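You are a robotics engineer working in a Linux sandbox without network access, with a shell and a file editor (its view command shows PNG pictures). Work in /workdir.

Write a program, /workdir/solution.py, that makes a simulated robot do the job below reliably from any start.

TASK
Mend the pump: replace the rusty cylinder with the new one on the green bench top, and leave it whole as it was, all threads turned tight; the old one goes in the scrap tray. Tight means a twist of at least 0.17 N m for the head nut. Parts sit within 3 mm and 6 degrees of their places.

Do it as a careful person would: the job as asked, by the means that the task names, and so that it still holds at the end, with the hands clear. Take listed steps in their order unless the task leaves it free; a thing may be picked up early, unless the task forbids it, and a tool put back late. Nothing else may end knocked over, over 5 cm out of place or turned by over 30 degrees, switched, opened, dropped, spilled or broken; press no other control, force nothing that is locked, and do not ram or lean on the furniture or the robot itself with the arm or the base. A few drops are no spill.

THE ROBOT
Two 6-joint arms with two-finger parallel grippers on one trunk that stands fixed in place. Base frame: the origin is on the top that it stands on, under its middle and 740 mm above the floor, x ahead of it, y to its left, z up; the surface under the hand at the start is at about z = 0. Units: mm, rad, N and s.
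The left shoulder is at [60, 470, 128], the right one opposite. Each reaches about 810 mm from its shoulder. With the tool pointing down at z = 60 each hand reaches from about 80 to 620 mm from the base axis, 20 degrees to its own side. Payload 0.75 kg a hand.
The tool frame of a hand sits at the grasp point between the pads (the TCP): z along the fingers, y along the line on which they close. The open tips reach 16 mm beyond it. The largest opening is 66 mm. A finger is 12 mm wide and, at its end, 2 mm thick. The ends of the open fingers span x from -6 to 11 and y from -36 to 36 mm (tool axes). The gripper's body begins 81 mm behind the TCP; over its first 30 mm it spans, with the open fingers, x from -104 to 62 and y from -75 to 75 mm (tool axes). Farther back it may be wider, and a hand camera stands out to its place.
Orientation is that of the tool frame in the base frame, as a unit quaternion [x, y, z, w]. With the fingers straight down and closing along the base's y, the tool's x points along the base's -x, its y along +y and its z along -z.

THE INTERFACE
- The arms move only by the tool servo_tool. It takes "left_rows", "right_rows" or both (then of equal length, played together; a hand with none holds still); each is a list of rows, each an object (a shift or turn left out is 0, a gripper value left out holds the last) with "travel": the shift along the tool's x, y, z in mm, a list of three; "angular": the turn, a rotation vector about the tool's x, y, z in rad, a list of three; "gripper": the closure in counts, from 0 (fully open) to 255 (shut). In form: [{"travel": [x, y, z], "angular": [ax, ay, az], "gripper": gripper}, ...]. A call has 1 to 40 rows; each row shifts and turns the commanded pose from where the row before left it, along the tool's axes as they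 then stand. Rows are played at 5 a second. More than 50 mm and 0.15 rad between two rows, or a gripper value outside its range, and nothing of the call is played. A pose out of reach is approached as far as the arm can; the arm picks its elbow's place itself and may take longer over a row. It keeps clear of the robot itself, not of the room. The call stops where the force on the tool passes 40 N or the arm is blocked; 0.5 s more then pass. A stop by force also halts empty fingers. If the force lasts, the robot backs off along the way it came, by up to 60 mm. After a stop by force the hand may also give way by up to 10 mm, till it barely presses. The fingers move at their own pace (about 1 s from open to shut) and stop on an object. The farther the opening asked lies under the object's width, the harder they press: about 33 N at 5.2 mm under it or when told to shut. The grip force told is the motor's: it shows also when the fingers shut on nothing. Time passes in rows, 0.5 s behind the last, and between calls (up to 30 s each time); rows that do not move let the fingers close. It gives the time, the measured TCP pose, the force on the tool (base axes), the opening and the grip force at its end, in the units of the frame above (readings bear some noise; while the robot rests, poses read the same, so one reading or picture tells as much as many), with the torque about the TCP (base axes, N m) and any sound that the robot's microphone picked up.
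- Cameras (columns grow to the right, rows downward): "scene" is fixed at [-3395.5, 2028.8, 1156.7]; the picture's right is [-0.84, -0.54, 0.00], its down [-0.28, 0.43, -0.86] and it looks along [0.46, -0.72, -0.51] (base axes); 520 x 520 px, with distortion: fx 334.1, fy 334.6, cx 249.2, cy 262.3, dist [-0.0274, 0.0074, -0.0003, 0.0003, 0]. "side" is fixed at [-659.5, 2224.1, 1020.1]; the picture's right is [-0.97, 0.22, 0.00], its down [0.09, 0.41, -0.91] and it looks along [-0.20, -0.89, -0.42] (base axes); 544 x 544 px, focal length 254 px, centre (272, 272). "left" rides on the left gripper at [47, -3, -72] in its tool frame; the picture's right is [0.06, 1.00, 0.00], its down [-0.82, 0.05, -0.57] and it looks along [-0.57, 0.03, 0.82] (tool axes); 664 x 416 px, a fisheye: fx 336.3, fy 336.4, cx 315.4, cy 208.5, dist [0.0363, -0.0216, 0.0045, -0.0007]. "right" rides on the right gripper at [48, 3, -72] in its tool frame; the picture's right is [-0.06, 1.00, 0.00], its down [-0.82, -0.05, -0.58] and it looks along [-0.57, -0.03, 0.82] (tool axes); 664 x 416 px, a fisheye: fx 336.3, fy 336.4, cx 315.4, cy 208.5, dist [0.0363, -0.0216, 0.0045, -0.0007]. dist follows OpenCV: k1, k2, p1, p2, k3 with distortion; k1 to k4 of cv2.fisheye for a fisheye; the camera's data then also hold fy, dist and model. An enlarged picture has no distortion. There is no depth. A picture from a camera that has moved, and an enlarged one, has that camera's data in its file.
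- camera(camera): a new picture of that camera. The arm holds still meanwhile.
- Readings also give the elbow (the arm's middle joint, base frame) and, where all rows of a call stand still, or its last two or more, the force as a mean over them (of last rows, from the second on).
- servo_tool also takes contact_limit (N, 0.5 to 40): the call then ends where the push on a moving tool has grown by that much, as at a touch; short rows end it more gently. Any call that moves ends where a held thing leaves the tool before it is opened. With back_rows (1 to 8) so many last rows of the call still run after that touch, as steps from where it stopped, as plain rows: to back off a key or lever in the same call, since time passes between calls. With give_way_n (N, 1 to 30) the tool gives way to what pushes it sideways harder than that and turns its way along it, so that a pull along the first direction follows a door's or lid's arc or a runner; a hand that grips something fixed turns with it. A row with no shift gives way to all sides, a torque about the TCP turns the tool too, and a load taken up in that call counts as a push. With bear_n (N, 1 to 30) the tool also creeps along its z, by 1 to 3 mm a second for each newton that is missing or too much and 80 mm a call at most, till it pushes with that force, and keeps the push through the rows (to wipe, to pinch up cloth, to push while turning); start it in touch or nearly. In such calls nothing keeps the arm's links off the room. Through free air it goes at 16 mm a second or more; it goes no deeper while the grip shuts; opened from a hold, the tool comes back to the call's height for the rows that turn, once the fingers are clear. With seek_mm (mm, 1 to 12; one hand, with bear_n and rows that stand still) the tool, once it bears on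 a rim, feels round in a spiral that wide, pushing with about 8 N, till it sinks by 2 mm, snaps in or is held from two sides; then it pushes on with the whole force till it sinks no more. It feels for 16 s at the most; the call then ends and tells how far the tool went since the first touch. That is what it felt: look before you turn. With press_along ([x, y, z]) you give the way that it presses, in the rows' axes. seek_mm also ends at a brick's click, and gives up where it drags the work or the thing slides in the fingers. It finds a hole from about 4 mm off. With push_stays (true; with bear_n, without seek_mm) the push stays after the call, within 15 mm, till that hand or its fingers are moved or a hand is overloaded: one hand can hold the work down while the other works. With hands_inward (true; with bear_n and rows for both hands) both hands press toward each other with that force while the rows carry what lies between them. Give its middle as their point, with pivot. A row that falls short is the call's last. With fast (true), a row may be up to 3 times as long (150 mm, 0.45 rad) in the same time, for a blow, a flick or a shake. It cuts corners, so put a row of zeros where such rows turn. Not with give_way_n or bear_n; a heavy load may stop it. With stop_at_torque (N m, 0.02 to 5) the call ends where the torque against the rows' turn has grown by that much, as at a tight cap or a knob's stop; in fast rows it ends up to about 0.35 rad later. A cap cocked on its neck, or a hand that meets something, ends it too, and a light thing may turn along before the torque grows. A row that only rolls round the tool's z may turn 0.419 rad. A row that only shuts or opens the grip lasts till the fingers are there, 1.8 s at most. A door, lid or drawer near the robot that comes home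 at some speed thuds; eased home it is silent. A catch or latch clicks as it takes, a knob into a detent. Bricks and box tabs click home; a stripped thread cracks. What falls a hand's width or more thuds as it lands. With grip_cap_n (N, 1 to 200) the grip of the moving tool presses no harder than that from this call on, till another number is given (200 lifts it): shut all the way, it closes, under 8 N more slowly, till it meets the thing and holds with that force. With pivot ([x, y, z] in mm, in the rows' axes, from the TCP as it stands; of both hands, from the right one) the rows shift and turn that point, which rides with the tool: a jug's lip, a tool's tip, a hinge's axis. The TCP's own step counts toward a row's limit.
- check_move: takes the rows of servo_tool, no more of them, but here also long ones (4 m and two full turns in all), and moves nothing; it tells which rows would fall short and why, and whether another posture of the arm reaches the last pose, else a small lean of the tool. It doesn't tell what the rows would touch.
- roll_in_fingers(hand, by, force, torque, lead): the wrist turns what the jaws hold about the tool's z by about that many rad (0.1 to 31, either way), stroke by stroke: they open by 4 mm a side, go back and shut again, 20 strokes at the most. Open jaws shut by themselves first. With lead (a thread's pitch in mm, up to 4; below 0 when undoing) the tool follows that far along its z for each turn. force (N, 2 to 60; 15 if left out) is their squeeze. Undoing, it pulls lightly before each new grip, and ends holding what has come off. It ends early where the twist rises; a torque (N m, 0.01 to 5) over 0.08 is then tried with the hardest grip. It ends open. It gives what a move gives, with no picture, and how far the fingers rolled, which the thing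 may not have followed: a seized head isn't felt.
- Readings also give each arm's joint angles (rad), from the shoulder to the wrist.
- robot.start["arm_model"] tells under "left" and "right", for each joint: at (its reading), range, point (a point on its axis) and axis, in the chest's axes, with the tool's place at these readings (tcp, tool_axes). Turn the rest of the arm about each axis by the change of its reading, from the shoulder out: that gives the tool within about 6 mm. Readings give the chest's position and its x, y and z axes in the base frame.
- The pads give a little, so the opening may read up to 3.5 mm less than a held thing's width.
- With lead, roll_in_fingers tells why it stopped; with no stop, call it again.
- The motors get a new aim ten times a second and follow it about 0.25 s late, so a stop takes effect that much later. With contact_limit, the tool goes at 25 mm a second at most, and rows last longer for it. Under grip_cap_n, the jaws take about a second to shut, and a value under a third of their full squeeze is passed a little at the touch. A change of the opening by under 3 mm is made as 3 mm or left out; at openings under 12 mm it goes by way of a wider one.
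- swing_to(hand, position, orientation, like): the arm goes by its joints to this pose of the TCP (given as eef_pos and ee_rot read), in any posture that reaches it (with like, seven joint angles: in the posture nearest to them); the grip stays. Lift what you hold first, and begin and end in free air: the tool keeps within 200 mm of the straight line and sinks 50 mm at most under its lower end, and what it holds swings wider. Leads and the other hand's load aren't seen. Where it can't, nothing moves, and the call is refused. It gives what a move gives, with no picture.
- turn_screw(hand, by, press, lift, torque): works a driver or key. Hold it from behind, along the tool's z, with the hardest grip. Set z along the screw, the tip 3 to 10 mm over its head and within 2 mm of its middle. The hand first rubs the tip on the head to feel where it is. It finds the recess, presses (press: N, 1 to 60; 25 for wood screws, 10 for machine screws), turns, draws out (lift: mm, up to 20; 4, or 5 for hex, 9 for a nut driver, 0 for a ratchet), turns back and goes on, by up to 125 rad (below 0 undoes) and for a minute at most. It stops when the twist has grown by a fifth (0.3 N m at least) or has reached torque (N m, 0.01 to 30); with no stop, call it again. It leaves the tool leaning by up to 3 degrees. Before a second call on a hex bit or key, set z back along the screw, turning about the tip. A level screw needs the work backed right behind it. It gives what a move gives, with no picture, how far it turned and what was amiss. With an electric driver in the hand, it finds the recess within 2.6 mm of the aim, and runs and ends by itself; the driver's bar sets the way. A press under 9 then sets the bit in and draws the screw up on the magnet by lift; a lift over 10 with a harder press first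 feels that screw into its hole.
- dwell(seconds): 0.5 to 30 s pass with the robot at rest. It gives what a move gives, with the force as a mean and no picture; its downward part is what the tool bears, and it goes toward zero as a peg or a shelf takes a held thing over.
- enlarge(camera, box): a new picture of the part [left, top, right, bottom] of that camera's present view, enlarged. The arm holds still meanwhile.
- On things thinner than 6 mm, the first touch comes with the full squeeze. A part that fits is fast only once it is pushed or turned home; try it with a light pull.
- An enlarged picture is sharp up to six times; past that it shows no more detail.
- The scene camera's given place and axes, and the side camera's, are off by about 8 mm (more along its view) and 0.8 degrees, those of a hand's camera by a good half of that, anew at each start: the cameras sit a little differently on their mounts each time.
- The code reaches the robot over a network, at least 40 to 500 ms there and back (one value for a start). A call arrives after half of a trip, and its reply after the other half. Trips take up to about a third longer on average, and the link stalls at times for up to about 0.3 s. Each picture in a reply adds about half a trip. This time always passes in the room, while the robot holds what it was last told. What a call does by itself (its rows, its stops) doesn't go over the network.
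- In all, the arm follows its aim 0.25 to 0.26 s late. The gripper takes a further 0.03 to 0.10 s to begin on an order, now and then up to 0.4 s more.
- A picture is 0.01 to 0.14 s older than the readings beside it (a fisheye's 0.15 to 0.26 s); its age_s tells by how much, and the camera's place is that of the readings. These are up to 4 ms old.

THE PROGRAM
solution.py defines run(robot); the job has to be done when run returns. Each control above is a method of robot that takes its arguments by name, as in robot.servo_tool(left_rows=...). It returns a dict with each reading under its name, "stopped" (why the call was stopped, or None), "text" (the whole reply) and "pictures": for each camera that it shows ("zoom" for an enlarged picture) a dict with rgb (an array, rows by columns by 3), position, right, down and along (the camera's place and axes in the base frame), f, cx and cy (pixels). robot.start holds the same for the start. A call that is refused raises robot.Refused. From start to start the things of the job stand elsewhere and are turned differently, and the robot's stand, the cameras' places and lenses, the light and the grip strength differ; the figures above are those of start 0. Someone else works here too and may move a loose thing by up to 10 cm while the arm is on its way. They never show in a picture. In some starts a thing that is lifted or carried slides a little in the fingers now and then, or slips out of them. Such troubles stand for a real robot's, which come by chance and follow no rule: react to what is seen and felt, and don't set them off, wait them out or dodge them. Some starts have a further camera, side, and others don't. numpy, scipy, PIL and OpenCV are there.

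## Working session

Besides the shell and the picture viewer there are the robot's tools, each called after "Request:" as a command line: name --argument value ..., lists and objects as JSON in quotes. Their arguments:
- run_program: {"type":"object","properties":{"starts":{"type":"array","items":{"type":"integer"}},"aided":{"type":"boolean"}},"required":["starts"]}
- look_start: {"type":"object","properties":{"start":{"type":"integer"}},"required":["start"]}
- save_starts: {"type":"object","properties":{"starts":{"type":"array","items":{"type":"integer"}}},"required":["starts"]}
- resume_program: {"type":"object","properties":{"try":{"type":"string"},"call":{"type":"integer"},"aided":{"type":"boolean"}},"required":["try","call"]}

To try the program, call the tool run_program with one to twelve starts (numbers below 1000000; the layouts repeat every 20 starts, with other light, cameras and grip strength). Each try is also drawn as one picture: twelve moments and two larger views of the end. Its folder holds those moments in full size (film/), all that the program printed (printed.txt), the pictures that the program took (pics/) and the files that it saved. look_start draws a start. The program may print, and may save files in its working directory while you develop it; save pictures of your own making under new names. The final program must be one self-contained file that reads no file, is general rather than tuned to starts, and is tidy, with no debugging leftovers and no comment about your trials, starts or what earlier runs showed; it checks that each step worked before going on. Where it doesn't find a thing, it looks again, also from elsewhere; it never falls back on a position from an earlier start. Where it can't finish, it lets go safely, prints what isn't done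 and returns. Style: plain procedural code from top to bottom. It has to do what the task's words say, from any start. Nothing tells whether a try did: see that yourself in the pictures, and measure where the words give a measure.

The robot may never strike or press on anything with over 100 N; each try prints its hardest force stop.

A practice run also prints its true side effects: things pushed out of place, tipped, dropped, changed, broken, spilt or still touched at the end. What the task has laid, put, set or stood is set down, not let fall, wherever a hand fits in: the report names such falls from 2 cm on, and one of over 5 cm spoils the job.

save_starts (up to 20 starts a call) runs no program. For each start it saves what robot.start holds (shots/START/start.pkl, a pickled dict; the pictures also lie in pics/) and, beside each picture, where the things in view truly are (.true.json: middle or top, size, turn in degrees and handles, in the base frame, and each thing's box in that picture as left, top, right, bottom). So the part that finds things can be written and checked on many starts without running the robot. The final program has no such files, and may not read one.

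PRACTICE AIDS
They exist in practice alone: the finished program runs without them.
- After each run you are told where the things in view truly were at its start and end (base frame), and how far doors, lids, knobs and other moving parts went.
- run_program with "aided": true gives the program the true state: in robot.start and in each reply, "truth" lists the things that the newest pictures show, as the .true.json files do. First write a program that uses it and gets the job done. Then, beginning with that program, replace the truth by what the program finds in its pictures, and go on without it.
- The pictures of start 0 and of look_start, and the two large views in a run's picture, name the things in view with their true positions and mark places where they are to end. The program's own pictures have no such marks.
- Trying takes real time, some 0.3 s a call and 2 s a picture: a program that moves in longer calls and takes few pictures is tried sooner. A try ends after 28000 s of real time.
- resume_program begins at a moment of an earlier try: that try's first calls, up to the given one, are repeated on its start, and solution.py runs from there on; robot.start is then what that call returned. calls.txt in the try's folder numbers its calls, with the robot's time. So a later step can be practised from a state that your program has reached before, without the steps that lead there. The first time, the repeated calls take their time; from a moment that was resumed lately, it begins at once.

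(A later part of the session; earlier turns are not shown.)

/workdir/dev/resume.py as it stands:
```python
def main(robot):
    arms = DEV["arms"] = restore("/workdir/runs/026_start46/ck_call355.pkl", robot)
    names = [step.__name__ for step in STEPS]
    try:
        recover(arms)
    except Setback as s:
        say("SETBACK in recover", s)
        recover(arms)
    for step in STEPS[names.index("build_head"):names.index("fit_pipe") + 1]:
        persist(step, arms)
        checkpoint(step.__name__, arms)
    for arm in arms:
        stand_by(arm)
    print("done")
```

```bash
cd /workdir; ls; wc -l src/*.py; cat build.sh final.sh res.sh; ls tries 2>/dev/null | tail -20
```

```text
__pycache__
build.sh
dev
ev.sh
final.sh
last.sh
mont.py
pics
res.sh
runs
shots
solution.py
src
src_v1
src_v2
start0
tools_list.py
tw.sh
v
    86 src/a_geom.py
   252 src/b_shapes.py
   193 src/c_vision.py
   229 src/d_arm.py
   129 src/e_look.py
   227 src/f_survey.py
   188 src/f_tfind.py
   305 src/g_handle.py
   449 src/h_steps.py
   135 src/y_dev.py
  2193 total
#!/bin/bash
# usage: build.sh experiment.py
cd /workdir
cat src/[a-h]_*.py "$1" src/y_dev.py > solution.py && python3 -m py_compile solution.py
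#!/bin/bash
# builds the clean solution.py
cd /workdir
cat src/[a-h]_*.py | grep -v '# DEV$' | cat -s > /tmp/final.py
python3 - <<'P'
import re
s="".join(open(f).read() for f in sorted(__import__('glob').glob('/workdir/src/[a-h]_*.py')))
s="".join(l for l in s.splitlines(True) if not l.rstrip().endswith('# DEV'))
s=re.sub(r'\n{4,}','\n\n\n',s).rstrip('\n')+'\n'
open('/workdir/solution.py','w').write(s)
P
python3 -m py_compile solution.py && grep -n "DEV\|say(\|trace(\|truth\|LAST" solution.py; wc -l solution.py; awk 'length>120{n++} END{print n" lines over 120"}' solution.py
#!/bin/bash
# usage: res.sh RUN CHECKPOINT FIRST_STEP [LAST_STEP]
d=$(ls -d /workdir/runs/$1* | head -1)
cat > /workdir/dev/resume.py <<F
def main(robot):
    arms = DEV["arms"] = restore("$d/ck_$2.pkl", robot)
    names = [step.__name__ for step in STEPS]
    try:
        recover(arms)
    except Setback as s:
        say("SETBACK in recover", s)
        recover(arms)
    for step in STEPS[names.index("$3"):names.index("${4:-fit_pipe}") + 1]:
        persist(step, arms)
        checkpoint(step.__name__, arms)
    for arm in arms:
        stand_by(arm)
    print("done")
F
/workdir/build.sh dev/resume.py
```

```bash
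cd /workdir; cat src/a_geom.py src/b_shapes.py src/c_vision.py
```

```text
"""Replace the rusty cylinder of a twin-head compressor pump with the new one.

All places are in the pump's frame: the origin is on the bench under its middle, x runs along a head's studs, y from
head to head and z up. Units are mm, rad and N. The arms' readings are only rough, so the true pose of a hand comes
from fitting the edges of the pump's known shape to the pictures of that hand's camera.
"""
import cv2
import numpy as np
from scipy.optimize import least_squares
from scipy.spatial import ConvexHull
from scipy.spatial.transform import Rotation

inv = np.linalg.inv
norm = np.linalg.norm
DICE = np.random.default_rng(0)


class Trouble(Exception):
    """The job cannot go on."""


class Setback(Trouble):
    """A step went wrong in a way that another attempt may mend."""


# ---------------------------------------------------------------- poses

def pose_of(place=(0, 0, 0), turn=(0, 0, 0)):
    pose = np.eye(4)
    pose[:3, :3] = cv2.Rodrigues(np.array(turn, float))[0]
    pose[:3, 3] = place
    return pose


def nudge(step):
    return pose_of(step[:3], step[3:])


def shifted(pose, x=0, y=0, z=0):
    return pose_of((x, y, z)) @ pose


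def stepped(pose, step):
    """The pose shifted and turned about its own origin, in the outer axes."""
    new = pose_of(turn=step[3:]) @ pose
    new[:3, 3] = pose[:3, 3] + step[:3]
    return new


def gap(start, end):
    """The step that takes one pose to the other."""
    turn = Rotation.from_matrix(end[:3, :3] @ start[:3, :3].T).as_rotvec()
    return np.r_[end[:3, 3] - start[:3, 3], turn]


def carry(pose, points):
    """Points in the outer frame; a stack of poses gives a stack of points."""
    return points @ np.swapaxes(pose[..., :3, :3], -1, -2) + (pose[:, None, :3, 3] if pose.ndim > 2 else pose[:3, 3])


def yaw_of(pose):
    return np.arctan2(-pose[0, 1], pose[1, 1])


def tilt_of(pose):
    return np.arccos(np.clip(pose[2, 2], -1, 1))


def upright(place, yaw=0):
    return pose_of(place, (0, 0, yaw))


def hand_at(place, yaw=0, lean=0):
    """A tool that points down, with its camera looking towards yaw; a lean raises the camera's view."""
    return upright(place, yaw) @ pose_of(turn=(0, np.pi - lean, 0))


def grid(*axes):
    """All steps made of the given values of x, y, z and the three turns."""
    return np.stack(np.meshgrid(*axes, indexing="ij"), -1).reshape(-1, 6).astype(float)


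def span(half, step):
    return np.arange(-half, half + step / 2, step)


# ---------------------------------------------------------------- shapes
# A thing has edges (points with tangents), rods (round bars, seen by their outline) and convex solids; its sides and
# barrels are further edges and rods, which count only when it may have fallen over. Its state is "fixed" on the pump,
# "loose", "held", "lost", or "riding" on another part. Of a part are also known the width and the height at which the
# fingertips pinch it, and the turns that leave it looking the same (its twins). A "warm" thing is red, rusty or of
# brass or copper; one that "mirrors" the bench shows only a part of its outline.

HEAD_Y, STUD_X, STUD_TOP, PISTON_TOP = 95, 39, 194, 133
CYLINDER_Z, PLATE_Z, GASKET_Z, NUT_Z, PORT_TOP, PIPE_Z = 100, 150, 158, 184, 189, 224
NUT_H, THREAD, PITCH, LEG = 20, 6.3, 1.0, 48
TIP = 16
FORM = ("edges", "rods", "sides", "barrels", "solids", "corners")
ROUND = np.array([upright((0, 0, 0), yaw) for yaw in np.arange(24) * np.pi / 12])
TWOFOLD = ROUND[::12]


def line(start, end, count):
    start, end = np.array(start, float), np.array(end, float)
    points = np.linspace(start, end, count + 2)[1:-1]
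    return np.c_[points, np.tile((end - start) / norm(end - start), (count, 1))]


def ring(x, y, z, radius, count):
    angle = np.arange(count) * 2 * np.pi / count
    cos, sin = np.cos(angle), np.sin(angle)
    return np.c_[x + radius * cos, y + radius * sin, z + 0 * cos, -sin, cos, 0 * cos]


def oblong(x, y, z, spacing):
    corners = [(-x, -y, z), (x, -y, z), (x, y, z), (-x, y, z)]
    return [line(a, b, int(norm(np.subtract(a, b)) / spacing)) for a, b in zip(corners, corners[1:] + corners[:1])]


def block(xs, ys, zs):
    return np.array([(x, y, z) for x in xs for y in ys for z in zs])


def post(x, y, radius, zs):
    return np.vstack([ring(x, y, z, radius, 16)[:, :3] for z in zs])


def uprights(x, y, low, high, count):
    return [line((a, b, low), (a, b, high), count) for a in (-x, x) for b in (-y, y)]


def holes(z):
    return [ring(x, 0, z, 3.95, 16) for x in (-STUD_X, STUD_X)]


def barrel(low, high, radius, count):
    return (0, 0, low), (0, 0, high), radius, count


def thing(kind, pose, edges, solids, rods=(), sides=(), barrels=(), **facts):
    planes = [np.unique(ConvexHull(points).equations.round(5), axis=0) for points in solids]
    return {"kind": kind, "pose": pose, "seat": pose, "state": "loose", "edges": np.vstack(edges), "rods": list(rods),
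            "sides": list(sides), "barrels": list(barrels), "solids": planes, "tumbled": False,
            "corners": np.unique(np.vstack(solids), axis=0), "core": solids[0].mean(0), **facts}


def pump_body():
    edges = oblong(65.1, 170.1, 8, 6) + [ring(x, y, 8.5, 3.5, 8) for x in (-55, 55) for y in (-158, 158)]
    motor = post(0, 52, 45, (-160, 160))[:, [0, 2, 1]]
    solids = [block((-65, 65), (-170, 170), (0, 8)), motor, block((-50, -40), (-40, 40), (30, 72))]
    rods = []
    for y in (-HEAD_Y, HEAD_Y):
        edges += [ring(0, y, PISTON_TOP, 19.5, 28), ring(0, y, 128.2, 22, 28), ring(0, y, 133.3, 3.55, 12)]
        solids += [block((-48, 48), (y - 34, y + 34), (8, CYLINDER_Z)), post(0, y, 20, (116, 132))]
        for x in (-STUD_X, STUD_X):
            edges.append(ring(x, y, STUD_TOP + 0.2, 2, 16))
            solids.append(post(x, y, 2.9, (CYLINDER_Z, STUD_TOP - 0.5)))
            rods.append(((x, y, CYLINDER_Z + 3), (x, y, STUD_TOP), 2.95, 18))
    return thing("body", np.eye(4), edges, solids, rods)


def cylinder_shape(pose):
    edges = [ring(0, 0, 50, 27.55, 48), ring(0, 0, 50, 23.95, 24), ring(0, 0, 48.5, 22.45, 48)]
    sides = [edge * (1, 1, -1, 1, 1, 1) + (0, 0, 50, 0, 0, 0) for edge in edges]
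    profile = ((-0.2, 24.2), (-0.2, 27.5), (1.6, 22.6), (48.4, 22.6), (50.2, 24.2), (50.2, 27.5))
    wall = np.stack([ring(0, 0, z, radius, 12)[:, :3] for z, radius in profile], 1)
    solids = [np.vstack(pair) for pair in zip(wall, np.roll(wall, 1, 0))]
    return thing("cylinder", pose, edges, solids, sides=sides, barrels=[barrel(0, 50, 27.55, 12)],
                 width=54.6, pinch=30, middle=25, twins=ROUND, reversible=True)


def plate_shape(pose):
    sides = [*oblong(50, 27.95, 0, 4), *holes(0), *uprights(50, 27.95, 0, 8, 2),
             ring(0, 0, 8, 9.6, 36), ring(0, 0, 0, 5, 12)]
    return thing("plate", pose, oblong(50, 27.95, 8, 4) + holes(8), [block((-50, 50), (-28, 28), (0, 8))], sides=sides,
                 width=55.5, thickness=7, pinch=3, middle=4, twins=TWOFOLD)


def valve_shape(pose):
    """The origin is that of the plate in whose pocket the valve sits."""
    edges = [ring(0, 0, 18.2, 3.95, 24)]
    sides = [ring(0, 0, 18, 7, 16), ring(0, 0, 16, 9, 24), ring(0, 0, 4.4, 8.6, 24)]
    solids = [np.vstack([post(0, 0, 8.8, (4, 16)), post(0, 0, 7, [18])])]
    return thing("valve", pose, edges, solids, sides=sides, barrels=[barrel(5, 16, 9, 5)],
                 width=17.5, thickness=13, pinch=9.5, middle=11, twins=ROUND, warm=True)


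def gasket_shape(pose):
    edges = [*oblong(51.15, 29.2, 0, 6), *oblong(27, 21, 4, 4), *holes(4)]
    sides = [*oblong(51.15, 29.2, 4, 6), *oblong(27, 21, 0, 6), *holes(0)]
    solids = [block(xs, ys, (-0.5, 4)) for side in (-1, 1) for xs, ys in (
        ((-51.2, 51.2), (side * 21, side * 29.2)), ((side * 27, side * 51.2), (-29.2, 29.2)))]
    return thing("gasket", pose, edges, solids, sides=sides,
                 width=57.9, thickness=3, ends=(39.1, 23.8), pinch=0, middle=2, twins=TWOFOLD, warm=True, reversible=True)


def cover_shape(pose):
    """The origin is that of the gasket on which the cover sits."""
    edges = [ring(0, 0, 31.2, 9.6, 24)]
    for side in (-1, 1):
        edges += [line((side * 50, -28, 26), (side * 50, 28, 26), 16), ring(side * STUD_X, 0, 26, 4, 16)]
        for a, b in ((-50, -22.6), (-12.6, 12.6), (22.6, 50)):
            edges.append(line((a, side * 27.95, 26), (b, side * 27.95, 26), 7))
        for x in (12.55, 15.65, 19.55, 22.65):
            edges.append(line((side * x, -28, 26), (side * x, 28, 26), 8))
    sides = [*oblong(50, 27.95, 4, 4), *oblong(24, 19.5, 4, 5), *holes(4), *uprights(50, 27.95, 4, 26, 5)]
    solids = [block((-50, 50), (-28, 28), (4, 26)), post(0, 0, 9.5, (26, 31))]
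    return thing("cover", pose, edges, solids, sides=sides,
                 width=55.5, thickness=21.5, pinch=12, middle=15, twins=TWOFOLD)


def nut_shape(pose):
    edges = [ring(0, 0, NUT_H + 0.2, 11.55, 36), ring(0, 0, NUT_H + 0.2, 3.2, 20)]
    sides = [ring(0, 0, 9.8, 11.55, 36), ring(0, 0, 0, 7.5, 24), ring(0, 0, 0, 3.8, 14)]
    solids = [post(0, 0, 12.3, (10, NUT_H)), post(0, 0, 7.5, (0, 10))]
    return thing("nut", pose, edges, solids, sides=sides, barrels=[barrel(10, NUT_H, 12.2, 5), barrel(0, 10, 7.5, 5)],
                 width=22.6, pinch=5, middle=15, twins=ROUND, rough=0.4)


def pipe_shape(pose):
    """The origin is in the middle of the bar, which runs along x; the legs point down."""
    bend = 15
    rods = [((bend - HEAD_Y, 0, 0), (HEAD_Y - bend, 0, 0), 5, 36)]
    edges, solids = [], [post(0, 0, 5.1, np.linspace(-88, 88, 9))[:, [2, 0, 1]]]
    for side in (-1, 1):
        arc = [(side * (HEAD_Y - bend + bend * np.sin(a)), 0, bend * (np.cos(a) - 1)) for a in np.arange(5) * np.pi / 8]
        rods += [(start, end, 5, 2) for start, end in zip(arc, arc[1:])]
        rods.append((arc[-1], (side * HEAD_Y, 0, -LEG), 5, 12))
        edges.append(ring(side * HEAD_Y, 0, -LEG, 5, 12))
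        solids.append(post(side * HEAD_Y, 0, 5.1, (-LEG - 0.5, -8)))
    return thing("pipe", pose, edges, solids, rods, width=7.7, pinch=-10, middle=0, twins=TWOFOLD, warm=True)


def tray_shape(pose):
    solids = [block((-60, 60), (-50, 50), (0, 4))]
    for side in (-1, 1):
        solids += [block((side * 57, side * 60), (-50, 50), (0, 25)), block((-60, 60), (side * 47, side * 50), (0, 25))]
    edges = np.vstack([*oblong(59.9, 49.9, 24.9, 5), *oblong(56.9, 46.9, 24.9, 5), *oblong(59.9, 49.9, 0.5, 8)])
    straight = (np.abs(edges[:, :2]) < (52, 42)).any(1)
    return thing("tray", pose, [edges[straight]], solids, middle=12, twins=TWOFOLD, warm=True, rough=0.5)


def finger_shape(opening, pose):
    edges, solids = [], []
    for side in (-1, 1):
        flip = np.array([1, side, 1])
        out = np.array([0, opening / 2, 0])
        for a, b, count in (((7, -0.1, TIP), (0.5, -0.1, TIP), 8), ((-1.17, -0.1, TIP), (-23.1, 6.07, -45), 30),
                            ((8.65, 2, TIP), (16, 17.53, -20), 16)):
            edges.append(line((a + out) * flip, (b + out) * flip, count))
        blade = [(9.7, -0.8, 17), (-2.2, -0.8, 17), (9.7, 3, 17), (-2.2, 3, 17),
                 (22.5, 5.4, -45), (-24.5, 5.4, -45), (22.5, 30, -45), (-24.5, 30, -45)]
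        solids.append((blade + out) * flip)
        solids.append(block((-25, 33), (side * (opening / 2 + 4.5), side * (opening / 2 + 45)), (-80, -42)))
    return thing("fingers", pose, edges, solids)


def stack(base, rider):
    """Make one shape of a part and the one that rides on it; a grip on the lower one lifts both."""
    base["bare"], base["rider"], rider["state"] = {key: base[key] for key in FORM}, rider, "riding"
    for key in FORM:
        base[key] = base[key] + rider[key] if isinstance(base[key], list) else np.vstack([base[key], rider[key]])


def lose(shape):
    """Note that a thing is no longer where it was thought to be, nor its rider sure to be on it."""
    shape["state"] = "lost"
    if "bare" in shape:
        shape.update(shape.pop("bare"))
        shape["rider"].update(state="lost", pose=shape["pose"])


def come_to_rest(shape, within):
    """Note whether a thing stands upright or has fallen over, and take the plainest of its like poses."""
    pose, down, is_round = shape["pose"], pose_of((0, 0, -shape["middle"])), len(shape["twins"]) == len(ROUND)
    if "reversible" in shape and pose[2, 2] < 0:
        pose = pose @ inv(down) @ pose_of(turn=(np.pi, 0, 0)) @ down
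    shape["tumbled"] = tilt_of(pose) > within
    if not shape["tumbled"]:
        pose = upright(middle_of(shape, pose), 0 if is_round else np.arctan2(pose[1, 0], pose[0, 0])) @ down
        pose = shifted(pose, z=-lowest(shape, pose) * (abs(lowest(shape, pose)) < 3.5))
    elif is_round:
        pose = pose @ upright((0, 0, 0), np.arctan2(pose[2, 1], pose[2, 0]))
    shape["pose"] = pose


def whole_pump():
    scene = {"body": pump_body(), "pipe": pipe_shape(upright((0, 0, PIPE_Z), np.pi / 2))}
    for side in (-1, 1):
        for shape, x, z in ((cylinder_shape, 0, CYLINDER_Z), (plate_shape, 0, PLATE_Z), (valve_shape, 0, PLATE_Z),
                            (gasket_shape, 0, GASKET_Z), (cover_shape, 0, GASKET_Z)):
            part = shape(upright((x, side * HEAD_Y, z)))
            scene[part["kind"], side] = part
        for end in (-1, 1):
            scene["nut", side, end] = {**nut_shape(upright((end * STUD_X, side * HEAD_Y, NUT_Z))), "screwed": True}
    for shape in scene.values():
        shape["state"] = "fixed"
    for side in (-1, 1):
        stack(scene["plate", side], scene["valve", side])
        stack(scene["gasket", side], scene["cover", side])
    return scene


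def rusty_side(scene):
    return 1 if "warm" in scene["cylinder", 1] else -1


def present(scene, *but):
    """The things whose places are known."""
    return [shape for shape in scene.values()
            if shape["state"] in ("fixed", "loose") and not any(shape is other for other in but)]


def lowest(shape, pose=None):
    return carry(shape["pose"] if pose is None else pose, shape["corners"])[..., 2].min(-1)


def gap_to(shape, points):
    """About how far points lie outside a thing."""
    local = carry(inv(shape["pose"]), points)
    gaps = np.maximum(shape["corners"].min(0) - local, local - shape["corners"].max(0)).max(-1)
    near = gaps < 40
    gaps[near] = np.min([(local[near] @ planes[:, :3].T + planes[:, 3]).max(-1) for planes in shape["solids"]], 0)
    return gaps


def middle_of(shape, pose=None):
    return carry(shape["pose"] if pose is None else pose, np.array([0, 0, shape["middle"]]))


def seated(shape):
    """Whether a part sits in its place on the pump; a cover that sits low has no gasket under it."""
    miss = shape["pose"][:3, 3] - shape["seat"][:3, 3]
    turned = abs(np.sin(yaw_of(shape["pose"]) - yaw_of(shape["seat"]))) > 0.07 and len(shape["twins"]) < len(ROUND)
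    sunk = miss[2] < -1.8 and shape["kind"] in ("gasket", "cover")
    return shape["state"] != "lost" and norm(miss) < 3 and tilt_of(shape["pose"]) < 0.06 and not (turned or sunk)


# ---------------------------------------------------------------- seeing

def project(picture, points):
    """Pixels of points that are given in the camera's axes."""
    x, y, z = np.moveaxis(points, -1, 0)
    if picture.get("model") == "fisheye":
        radius = np.hypot(x, y) + 1e-9
        angle = np.arctan2(radius, z)
        scale = angle * np.polyval([*picture["dist"][::-1], 1], np.minimum(angle, 1.6) ** 2) / radius
    else:
        scale = 1 / np.maximum(z, 1e-3)
    return np.stack([picture["cx"] + picture["f"] * scale * x,
                     picture["cy"] + picture.get("fy", picture["f"]) * scale * y], -1)


def in_view(picture, pixels):
    height, width = picture["rgb"].shape[:2]
    return (pixels > 3).all(-1) & (pixels[..., 0] < width - 4) & (pixels[..., 1] < height - 4)


def sample(image, pixels):
    flat = np.clip(pixels, -9, 9999).astype(np.float32).reshape(len(pixels), -1, 2)
    values = cv2.remap(image, flat[..., 0], flat[..., 1], cv2.INTER_CUBIC, borderMode=cv2.BORDER_REPLICATE)
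    return values.reshape(*pixels.shape[:-1], -1)


def hidden(points, eye, things):
    """Which points have a solid between them and the eye."""
    covered = np.zeros(len(points), bool)
    for other in things:
        back = inv(other["pose"])
        local = carry(back, points)
        towards = carry(back, eye) - local
        for planes in other["solids"]:
            room = -0.3 - planes[:, 3] - local @ planes[:, :3].T
            rate = towards @ planes[:, :3].T
            rate[np.abs(rate) < 1e-9] = 1e-9
            reach = room / rate
            covered |= np.where(rate < 0, reach, 0).max(1) < np.where(rate > 0, reach, 1).min(1).clip(max=1)
    return covered


def carry_edges(pose, edges):
    return np.c_[carry(pose, edges[:, :3]), edges[:, 3:] @ pose[:3, :3].T]


def outline(shape, eye):
    """A thing's edges and the outlines of its rods, as points and tangents in the outer frame."""
    parts, rods = [shape["edges"]], shape["rods"]
    if shape["tumbled"]:
        parts, rods = parts + shape["sides"], rods + shape["barrels"]
    eye = carry(inv(shape["pose"]), eye)
    for start, end, radius, count in rods:
        axis = line(start, end, count)
        across = np.cross(axis[0, 3:], eye - start)
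        towards = np.cross(across, axis[0, 3:])
        near = min(radius / norm(across), 1)
        for side in (-1, 1):
            offset = radius * (near * towards + side * np.sqrt(1 - near ** 2) * across) / norm(across)
            parts.append(axis + np.r_[offset, 0, 0, 0])
    return carry_edges(shape["pose"], np.vstack(parts))


def visible_edges(picture, shapes, screens):
    eye = picture["eye"][:3, 3]
    edges = np.vstack([outline(shape, eye) for shape in shapes])
    edges = edges[in_view(picture, project(picture, carry(inv(picture["eye"]), edges[:, :3])))]
    return edges[~hidden(edges[:, :3], eye, screens)]


def edge_pixels(picture, points, tangents):
    pixels = project(picture, points)
    along = project(picture, points + 0.1 * tangents) - pixels
    return pixels, along / (norm(along, axis=-1, keepdims=True) + 1e-9)


def nearest_edges(picture, pixels, along, reach):
    """How far across each expected edge the picture has one, and whether it has."""
    if "smooth" not in picture:
        picture["smooth"] = cv2.GaussianBlur(picture["rgb"].astype(np.float32), (0, 0), 0.6)
    across = along @ [[0, 1], [-1, 0]]
    steps = span(reach + 1.5, 0.5)
    probes = pixels[:, None] + steps[:, None] * across[:, None]
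    profile = sum(sample(picture["smooth"], probes + k * along[:, None]) for k in (-1.5, 0, 1.5)) / 3
    slope = norm(profile[:, 2:] - profile[:, :-2], axis=2) / np.sqrt(3)
    before, peak, after, steps = slope[:, :-2], slope[:, 1:-1], slope[:, 2:], steps[2:-2]
    merit = np.sqrt(peak) * np.exp(-0.5 * (steps / (0.6 * reach)) ** 2)
    merit *= (peak >= before) & (peak > after) & (peak > 3.5)
    best = np.arange(len(pixels)), merit.argmax(1)
    fine = 0.25 * (before - after)[best] / np.minimum((before - 2 * peak + after)[best], -1e-6)
    return across, steps[best[1]] + fine, merit[best] > 0


def edge_misses(picture, edges, pivot, step, reach):
    """For edges in the pivot's axes: how far off they show after a step, whether they show, and what a step does."""
    to_camera = inv(picture["eye"]) @ pivot
    view = to_camera @ nudge(step)
    pixels, along = edge_pixels(picture, carry(view, edges[:, :3]), edges[:, 3:] @ view[:3, :3].T)
    across, miss, found = nearest_edges(picture, pixels, along, reach)
    probes = project(picture, carry(np.array([to_camera @ nudge(step + d) for d in np.eye(6) * 1e-4]), edges[:, :3]))
    return miss, found & in_view(picture, pixels), ((probes - pixels) * across).sum(2).T / 1e-4


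def fit(pictures, shapes, screens, pivot, doubt, start=np.zeros(6), reaches=(5, 4, 3, 2, 2)):
    """Move shapes as one until their edges lie on those of the pictures.

    The step is taken in the pivot's axes, and doubt is how large each of its six parts is expected to be. Gives the
    motion, and the share and number of edge points that then agree.
    """
    step = np.array(start, float)
    motion = pivot @ nudge(step) @ inv(pivot)
    moved = [{**shape, "pose": motion @ shape["pose"]} for shape in shapes]
    views = []
    for picture in pictures:
        others = [other for other in (*screens, *picture["hand"]) if not any(other is shape for shape in shapes)]
        edges = visible_edges(picture, moved, others + (moved if screens else []))
        if len(edges) >= 8:
            views.append((picture, carry_edges(inv(motion @ pivot), edges)))
    if not views:
        return {"motion": motion, "share": 0.0, "count": 0}
    weights = np.diag(1 / np.square(doubt))
    for reach in reaches:
        miss, found, slopes = map(np.concatenate, zip(*(edge_misses(*view, pivot, step, reach) for view in views)))
        change, rough = np.zeros(6), shapes[0].get("rough", 0) * norm(slopes[:, :3], axis=1)
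        for _ in range(4):
            trust = found / (1 + (miss - slopes @ change) ** 2 / (reach ** 2 / 16 + rough ** 2)) / (0.64 + rough ** 2)
            change = np.linalg.solve(slopes.T * trust @ slopes + weights,
                                     slopes.T * trust @ miss - weights @ (step - start))
        step += change
        agree = found & (np.abs(miss - slopes @ change) < np.hypot(0.8, rough))
    return {"motion": pivot @ nudge(step) @ inv(pivot), "share": agree.mean(), "count": agree.sum()}


def edge_directions(picture, blur):
    """For each pixel the doubled angle of its edge, as a vector that is the longer the clearer the edge."""
    if ("directions", blur) not in picture:
        image = cv2.GaussianBlur(picture["rgb"].astype(np.float32), (0, 0), 0.8)
        right, down = cv2.Sobel(image, -1, 1, 0) / 8, cv2.Sobel(image, -1, 0, 1) / 8
        doubled = np.dstack([(down ** 2 - right ** 2).mean(2), (-2 * right * down).mean(2)])
        doubled /= norm(doubled, axis=2, keepdims=True) + 25
        picture["directions", blur] = cv2.GaussianBlur(doubled, (0, 0), blur) * picture["open"][..., None]
    return picture["directions", blur]


def likely_steps(picture, edges, pivot, steps, count, blur=1.5):
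    """Of many steps in the pivot's axes, the few distinct ones that lay the edges best on the picture's."""
    points, tangents = np.hsplit(carry_edges(inv(pivot), edges), 2)
    to_camera = inv(picture["eye"]) @ pivot
    directions = edge_directions(picture, blur)
    scores, marks = [], []
    for part in np.array_split(steps, 1 + len(steps) * len(edges) // 300000):
        turns = (to_camera[:3, :3] @ Rotation.from_rotvec(part[:, 3:]).as_matrix()).transpose(0, 2, 1)
        pixels, along = edge_pixels(picture, points @ turns + carry(to_camera, part[:, :3])[:, None], tangents @ turns)
        seen = in_view(picture, pixels)
        column, row = np.moveaxis(np.rint(pixels * seen[..., None]).astype(int), -1, 0)
        x, y = np.moveaxis(along, -1, 0)
        found = directions[row, column]
        scores.append((seen * (found[..., 0] * (x * x - y * y) + found[..., 1] * 2 * x * y)).sum(1))
        marks.append(pixels[:, ::max(1, len(edges) // 5)])
    scores, marks, best = np.concatenate(scores), np.concatenate(marks), []
    for _ in range(count):
        index = scores.argmax()
        best.append(steps[index])
        scores[norm(marks - marks[index], axis=2).max(1) < 4 * blur] = -np.inf
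    return best


def search(pictures, shapes, screens, pivot, doubt, steps, count=3, blur=1.5):
    """The best fit that starts from one of the steps that are most likely in the first picture."""
    edges = visible_edges(pictures[0], shapes, [*screens, *pictures[0]["hand"], *(shapes if screens else [])])
    starts = likely_steps(pictures[0], edges, pivot, steps, count, blur) if len(edges) else steps[:1] * 0
    return max((fit(pictures, shapes, screens, pivot, doubt, start) for start in starts), key=lambda f: f["count"])


def open_pixels(picture, opening, mount):
    """Which pixels the fingers leave free."""
    height, width = picture["rgb"].shape[:2]
    column, row = np.meshgrid(np.arange(0, width, 4) + 1.5, np.arange(0, height, 4) + 1.5)
    rays = pixel_rays(picture, np.c_[column.ravel(), row.ravel()])
    covered = hidden(rays * 200, np.zeros(3), [finger_shape(opening, inv(mount))]).reshape(column.shape)
    return cv2.resize((~covered).astype(np.uint8), (width, height), interpolation=cv2.INTER_NEAREST)


def pixel_rays(picture, pixels):
    flat = (pixels - [picture["cx"], picture["cy"]]) / [picture["f"], picture.get("fy", picture["f"])]
    radius = norm(flat, axis=-1, keepdims=True) + 1e-9
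    angle = np.arctan(radius)
    if picture.get("model") == "fisheye":
        for _ in range(8):
            angle = radius / np.polyval([*picture["dist"][::-1], 1], angle ** 2)
    return np.concatenate([np.sin(angle) * flat / radius, np.cos(angle)], -1)
```

```bash
cd /workdir; cat src/d_arm.py src/e_look.py
```

```text
# ---------------------------------------------------------------- the arms

JOINTS = [0, 1, 3, 4, 5, 6]
FRICTION = np.array([3, 17, 8, 3, 4.5, 4.5]) * 1e-3
CALIBRATION_DOUBT = np.array([300, 300, 2, 0.003, 0.003, 0.5, 1e-4, 0.04, 0.04, 0.05, 0.05, 0.05, 0.012, 0.012])


def new_arm(robot, name, scene, bench):
    """What is known of an arm: its chain, readings, aim, friction and calibration, and the world that it works in."""
    model, picture = robot.start["arm_model"][name], robot.start["pictures"][name]
    axes = np.array(model["axis"])[JOINTS]
    tool = pose_of(model["tcp"], Rotation.from_matrix(np.transpose(model["tool_axes"])).as_rotvec())
    chest = pose_of(robot.start["chest position"])
    view = Rotation.from_matrix(np.transpose([picture["right"], picture["down"], picture["along"]]))
    hand = pose_of(robot.start[name + "_eef_pos"], Rotation.from_quat(robot.start[name + "_ee_rot"]).as_rotvec())
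    arm = {"robot": robot, "name": name, "side": 1 if name == "left" else -1, "tool": chest @ tool,
           "axes": axes / norm(axes, axis=1, keepdims=True), "points": carry(chest, np.array(model["point"])[JOINTS]),
           "zero": np.array(model["at"])[JOINTS], "range": np.array(model["range"])[JOINTS],
           "mount": inv(hand) @ pose_of(picture["position"], view.as_rotvec()),
           "calibration": np.zeros(len(CALIBRATION_DOUBT)), "sightings": [], "local": None, "load": None,
           "friction": FRICTION.copy(), "aim doubt": np.full(6, 0.004), "stops": 0, "scene": scene, "bench": bench}
    note_readings(arm, robot.start)
    arm["aim"] = arm["joints"]
    return arm


def note_readings(arm, reply):
    name = arm["name"]
    arm["joints"], arm["opening"] = np.array(reply[name + "_joint angles"])[JOINTS], reply[name + "_grip_width"]
    arm["reply"] = reply


def chain(arm, joints):
    """The tool's pose in the base frame, and each joint's axis and a point on it."""
    pose, axes, points = np.eye(4), np.empty((6, 3)), np.empty((6, 3))
    for k, (axis, point, angle) in enumerate(zip(arm["axes"], arm["points"], joints - arm["zero"])):
        axes[k], points[k] = pose[:3, :3] @ axis, carry(pose, point)
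        turn = pose_of(turn=axis * angle)
        turn[:3, 3] = point - turn[:3, :3] @ point
        pose = pose @ turn
    return pose @ arm["tool"], axes, points


def jacobian(pose, axes, points):
    return np.vstack([np.cross(axes, pose[:3, 3] - points).T, axes.T])


def solve_chain(arm, pose, joints):
    for _ in range(40):
        links = chain(arm, joints)
        miss = gap(links[0], pose)
        if norm(miss[:3]) < 0.01 and norm(miss[3:]) < 1e-4:
            return joints
        change = np.linalg.solve(jacobian(*links), miss)
        joints = joints + change / max(1, np.abs(change).max() / 0.3)
    return None


def joint_errors(arm, joints, calibration):
    """By how much the joints truly differ from their readings: an offset each, and sag at shoulder and elbow."""
    points = chain(arm, joints)[2][:, :2]
    levers = np.array([norm(points[4] - points[1]) / 400 - 1, norm(points[4] - points[2]) / 290 - 1])
    return calibration[6:12] + np.r_[0, calibration[12:] * levers, 0, 0, 0]


def true_joints(arm, joints):
    errors = joint_errors(arm, joints, arm["calibration"])
    if arm["local"]:
        seen_at, rest = arm["local"]
        errors = errors + rest * np.exp(-np.sum((joints - seen_at)[:5] ** 2) / 0.4 ** 2)
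    return joints + errors


def tool_pose(arm):
    return nudge(arm["calibration"][:6]) @ chain(arm, true_joints(arm, arm["joints"]))[0]


def spare_reach(arm, poses):
    """How much farther than for these poses of the tool the wrist could get from the shoulder."""
    _, shoulder, elbow, _, wrist, _ = arm["points"]
    wrists = carry(inv(nudge(arm["calibration"][:6])) @ poses @ inv(arm["tool"]), wrist[None])[..., 0, :]
    return norm(elbow - shoulder) + norm(wrist - elbow) - norm(wrists - shoulder, axis=-1)


def joints_for(arm, pose, near):
    """The readings at which the tool truly has this pose, or None if it is out of reach."""
    if spare_reach(arm, pose) < 0:
        return None
    true = solve_chain(arm, inv(nudge(arm["calibration"][:6])) @ pose, true_joints(arm, near))
    if true is None:
        return None
    joints = true = (true + np.pi) % (2 * np.pi) - np.pi
    for _ in range(3):
        joints = joints + true - true_joints(arm, joints)
    low = np.minimum(arm["range"][:, 0] + 0.03, arm["joints"] - 0.002)
    high = np.maximum(arm["range"][:, 1] - 0.03, arm["joints"] + 0.002)
    return joints if ((joints > low) & (joints < high)).all() else None


def calibrate(arm, pose):
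    """Take in that the tool has been seen at this pose."""
    arm["sightings"].append((arm["joints"], pose))
    if len(arm["sightings"]) > 24:
        joints = np.array([joints for joints, _ in arm["sightings"]])
        nearest = (norm(joints[:, None] - joints, axis=2) + np.tri(len(joints)) * 9).min(1)
        del arm["sightings"][nearest.argmin()]
    scale = np.array([1, 1, 1, 300, 300, 300]) / 0.7
    for _ in range(3):
        calibration = arm["calibration"]
        base = nudge(calibration[:6])
        rows, misses = [np.diag(1 / CALIBRATION_DOUBT)], [-calibration / CALIBRATION_DOUBT]
        for joints, seen in arm["sightings"]:
            errors = joint_errors(arm, joints, calibration)
            tool, axes, points = chain(arm, joints + errors)
            tool = base @ tool
            by_joint = jacobian(tool, axes @ base[:3, :3].T, carry(base, points))
            by_turn = jacobian(tool, np.eye(3), base[:3, 3])
            levers = joint_errors(arm, joints, np.r_[np.zeros(12), 1, 1])[1:3]
            miss = gap(tool, seen) * scale
            trust = (1 + (norm(miss) / 4) ** 2) ** -0.5 if len(arm["sightings"]) > 6 else 1
            rows.append(np.c_[np.eye(6, 3), by_turn, by_joint, by_joint[:, 1:3] * levers] * scale[:, None] * trust)
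            misses.append(miss * trust)
        arm["calibration"] = calibration + np.linalg.lstsq(np.vstack(rows), np.concatenate(misses))[0]
    expected = arm["joints"] + joint_errors(arm, arm["joints"], arm["calibration"])
    true = solve_chain(arm, inv(nudge(arm["calibration"][:6])) @ pose, expected)
    arm["local"] = None if true is None else (arm["joints"], true - expected)


def send(arm, rows, **options):
    """Play rows; a stop is a setback, and so is a load that has left the fingers, even if they catch its rider."""
    for first in range(0, len(rows), 40):
        reply = arm["robot"].servo_tool(**{arm["name"] + "_rows": rows[first:first + 40]}, **options)
        note_readings(arm, reply)
        stop = reply["stopped"] or ("out of reach" in reply["text"] and "a pose is out of reach")
        if stop:
            arm["aim"], arm["aim doubt"] = arm["joints"], 2 * FRICTION
        load = arm["load"]
        rider = load and "bare" in load and abs(arm["opening"] - load["rider"]["width"]) < 1.1 and load["rider"]
        if load and (rider or "left the tool" in str(stop) or arm["opening"] < arm["held at"] / 2):
            arm["load"], load["pose"] = None, tool_pose(arm) @ arm["grip"]
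            lose(load)
            if rider:
                arm["load"], arm["held at"], rider["state"] = rider, arm["opening"], "held"
            raise Setback(f"the {load['kind']} slipped out of the fingers")
        if stop:
            arm["stops"] += 1
            raise Setback(stop) if arm["stops"] < 5 else Trouble(f"the {arm['name']} arm is stopped again and again")


def rows_through(arm, aims, most=(49, 0.148)):
    """Rows that take the arm from its present aim through these joint aims."""
    rows, poses = [], [chain(arm, aim)[0] for aim in [arm["aim"], *aims]]
    for start, end in zip(poses, poses[1:]):
        step = gap(start, end)
        parts = int(max(norm(step[:3]) / most[0], norm(step[3:]) / most[1])) + 1
        for part in range(parts):
            back = stepped(start, step * part / parts)[:3, :3].T
            rows.append({"travel": list(back @ step[:3] / parts), "angular": list(back @ step[3:] / parts)})
    return rows


def joint_path(arm, poses, pace, start=None):
    """Joint readings along straight lines through the poses, or None if a part of them is out of reach."""
    path = [arm["joints"] if start is None else start]
    here = nudge(arm["calibration"][:6]) @ chain(arm, true_joints(arm, path[0]))[0]
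    for pose in poses:
        step = gap(here, pose)
        count = int(max(norm(step[:3]) / pace, norm(step[3:]) / min(0.13, pace / 150))) + 1
        for part in range(1, count + 1):
            path.append(joints_for(arm, stepped(here, step * part / count), path[-1]))
            if path[-1] is None or np.abs(path[-1] - path[-2]).max() > 0.5:
                return None
        here = pose
    return path


def follow(arm, path, free=True, opening=None):
    """Run along a joint path, leading each joint by its friction, and let the joints rest at its end."""
    at, way, aims = path[0], np.zeros(6), []
    for joints in path[1:]:
        moving = np.abs(joints - at) > 0.0006
        way = np.where(moving, np.sign(joints - at), way)
        if not aims:
            aims.append(at + way * arm["friction"])
        at = np.where(moving, joints, at)
        aims.append(at + way * arm["friction"])
    rows = rows_through(arm, [*aims, aims[-1], at])
    if opening is not None:
        rows[0]["gripper"] = counts(opening)
    arm["aim"] = at
    send(arm, rows)
    if free:
        learn_friction(arm, way, arm["joints"] - at, np.abs(at - path[0]))


def learn_friction(arm, way, overshoot, distance):
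    """Share a free move's error between the aim, which is not read back, and the joints' friction."""
    stuck = (np.abs(overshoot + way * distance) < 0.0012) & (distance < 0.004)
    way = way * ~stuck
    doubt = arm["aim doubt"] ** 2 + (0.01 * norm(distance[:3])) ** 2 + 0.0008 ** 2
    gain = np.abs(way) * doubt / (doubt + (0.001 + 0.1 * FRICTION) ** 2)
    arm["aim"] = arm["aim"] + gain * overshoot
    arm["aim doubt"] = np.sqrt(doubt * (1 - gain))
    arm["friction"] = np.clip(arm["friction"] - 0.3 * (1 - gain) * way * overshoot, FRICTION / 3, FRICTION * 2)


def move(arm, *poses, pace=30, free=True, opening=None):
    path = joint_path(arm, poses, pace)
    if path is None:
        raise Setback(f"the {arm['name']} hand cannot reach {poses[-1][:3, 3].round()}")
    follow(arm, path, free, opening)


def settle(arm, pose, within=0.6):
    for _ in range(3):
        miss = gap(tool_pose(arm), pose)
        if norm(miss[:2]) < within and abs(miss[2]) < 1.5 * within and norm(miss[3:]) < 0.008:
            break
        move(arm, pose, pace=5)


def counts(opening):
    return float(np.clip(255 * (1 - opening / 66), 0, 255))


def set_fingers(arm, opening):
    send(arm, [{"gripper": counts(opening)}, {}])


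# ---------------------------------------------------------------- looking

HAND_DOUBT = np.array([1.2, 1.2, 1.2, 0.005, 0.005, 0.005])


def snapshot(arm):
    """A new picture, with the camera's pose as the readings give it and with what the hand holds."""
    picture = arm["robot"].camera(camera=arm["name"])["pictures"][arm["name"]]
    picture["open"] = open_pixels(picture, arm["opening"], arm["mount"])
    DEV["arm"] = arm  # DEV
    place_eye(arm, picture)
    return picture


def place_eye(arm, picture):
    tool = tool_pose(arm)
    picture["eye"] = tool @ arm["mount"]
    picture["hand"] = [finger_shape(arm["opening"], tool)]
    if arm["load"]:
        arm["load"]["pose"] = tool @ arm["grip"]
        picture["hand"].append(arm["load"])


def find_mount(arm, picture):
    """Correct the camera's place on the hand by where it sees the open fingers."""
    picture = {**picture, "eye": arm["mount"], "hand": [], "open": np.ones(picture["rgb"].shape[:2])}
    fingers = finger_shape(arm["opening"], np.eye(4))
    steps = grid(span(10, 1), span(10, 1), span(10, 1), 0, 0, 0)
    found = search([picture], [fingers], [], arm["mount"], [5, 5, 5, 0.008, 0.008, 0.008], steps, blur=2)
    if found["share"] > 0.7:
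        arm["mount"] = inv(found["motion"]) @ arm["mount"]
    return found["share"] > 0.7


def landmarks(scene):
    return [shape for shape in scene.values() if shape["state"] == "fixed"]


def look(arm, wide=False):
    """A new picture; where it shows enough of the pump, that tells the hand's true pose."""
    picture = snapshot(arm)
    marks, screens, eye = landmarks(arm["scene"]), present(arm["scene"]), picture["eye"]
    if wide:
        steps = grid(0, 0, 0, span(0.1, 0.007), span(0.1, 0.007), span(0.075, 0.025))
        eye = inv(search([picture], marks, screens, eye, HAND_DOUBT * 10, steps, 5, 2)["motion"]) @ eye
    found = fit([{**picture, "eye": eye}], marks, screens, eye, HAND_DOUBT * (4 if wide else 1))
    if found["share"] < 0.7 and not wide:
        steps = grid(span(6, 2), span(6, 2), 0, span(0.03, 0.006), span(0.03, 0.006), 0)
        other = search([picture], marks, screens, eye, HAND_DOUBT * 2, steps)
        found = other if other["count"] > 1.15 * found["count"] else found
    before = tool_pose(arm)  # DEV
    if found["share"] > 0.6 and found["count"] > 50:
        calibrate(arm, inv(found["motion"]) @ eye @ inv(arm["mount"]))
        place_eye(arm, picture)
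    trace("locate", arm, picture, f"{found['share']:.2f} {found['count']} {mm(gap(before, tool_pose(arm)))}")  # DEV
    return picture


def find_pump(arm, picture):
    """Search the whole picture for the pump and tie the arm's frame to it."""
    marks, above = landmarks(arm["scene"]), np.array([0, 0, 1e4])
    tops = np.vstack([outline(shape, above) for shape in marks])
    tops = tops[(tops[:, 2] > NUT_Z - 1) & ~hidden(tops[:, :3], above, marks)][::3]
    steps = grid(span(140, 4) + 190, span(200, 4), 0, 0, 0, span(0.18, 0.06))
    tilts = grid(0, 0, span(12, 6), span(0.1, 0.02), span(0.1, 0.02), span(0.03, 0.03))
    head, tries = pose_of((0, arm["side"] * HEAD_Y, NUT_Z)), []
    for step in likely_steps(picture, tops, np.eye(4), steps, 6, 2.5):
        eye = inv(nudge(step)) @ picture["eye"]
        view = {**picture, "eye": eye, "hand": [finger_shape(arm["opening"], eye @ inv(arm["mount"]))]}
        view["eye"] = inv(search([view], marks, marks, head, HAND_DOUBT * 10, tilts, 3, 2.5)["motion"]) @ eye
        found = fit([view], marks, marks, head, HAND_DOUBT * 10)
        tries.append({**found, "eye": inv(found["motion"]) @ view["eye"]})
    best = max(tries, key=lambda found: found["count"])
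    trace("find pump", arm, {**picture, "eye": best["eye"]}, f"{best['share']:.2f} {best['count']}")  # DEV
    if best["share"] < 0.6 or best["count"] < 150:
        return False
    calibrate(arm, best["eye"] @ inv(arm["mount"]))
    return True


def agrees(found):
    return found["share"] > 0.55 and found["count"] >= 20


def spot(pictures, scene, shape):
    """Fit a thing that lies near where it is thought to be, and keep its pose if the pictures bear it out."""
    tilt = 0.004 if tilt_of(shape["pose"]) < 0.03 else 0.04
    found = search(pictures, [shape], present(scene), pose_of(shape["pose"][:3, 3]), [3, 3, 1.5, tilt, tilt, 0.03],
                   grid(span(6, 1), span(6, 1), 0, 0, 0, 0))
    before = shape["pose"]  # DEV
    if agrees(found):
        shape["pose"] = found["motion"] @ shape["pose"]
    trace("spot", DEV["arm"], pictures[-1], f"{found['share']:.2f} {found['count']} {shape['kind']} {mm(gap(before, shape['pose']))} at {shape['pose'][:3, 3].round(1)}")  # DEV
    return agrees(found)


def confirm(arm, shape):
    """Look whether a thing is where it is thought to be, and a plate still has its valve."""
    pictures = [look(arm)]
    there = spot(pictures, arm["scene"], shape)
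    if there and shape["kind"] == "plate" and "bare" in shape:
        there = spot(pictures, arm["scene"], {**shape["rider"], "pose": shape["pose"], "tumbled": True})
    if not there:
        lose(shape)
        raise Setback(f"the {shape['kind']} is not where it was")


def check_grip(arm, pictures=None):
    """Fit the held part in pictures of either hand, and note how it lies in the fingers."""
    pictures = pictures or [look(arm)]
    load, tool = arm["load"], tool_pose(arm)
    load["pose"] = tool @ arm["grip"]
    tips = tool @ pose_of((0, 0, TIP))
    doubt = [2, 0.7, 1.5, 0.06 if load["kind"] == "pipe" else 0.01, 0.015 if load["kind"] == "nut" else 0.04, 0.01]
    doubt = np.multiply(doubt, len(pictures))
    screens = [*present(arm["scene"]), finger_shape(arm["opening"], tool)]
    found = fit(pictures, [load], screens, tips, doubt)
    if found["share"] < 0.8:
        steps = grid(span(14, 1), 0, span(15, 1) + 5, 0, span(0.35, 0.05), 0)
        other = search(pictures, [load], screens, tips, doubt, steps, 5)
        found = other if other["count"] > 1.15 * found["count"] else found
    before = arm["grip"]  # DEV
    if agrees(found):
        load["pose"] = found["motion"] @ load["pose"]
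        arm["grip"] = inv(tool) @ load["pose"]
    trace("grip", DEV["arm"], pictures[-1], f"{found['share']:.2f} {found['count']} {load['kind']} {mm(gap(before, arm['grip']))} at {load['pose'][:3, 3].round(1)} {np.degrees(tilt_of(load['pose'])):.1f}", [load])  # DEV
    truth(pictures[-1], load)  # DEV
```

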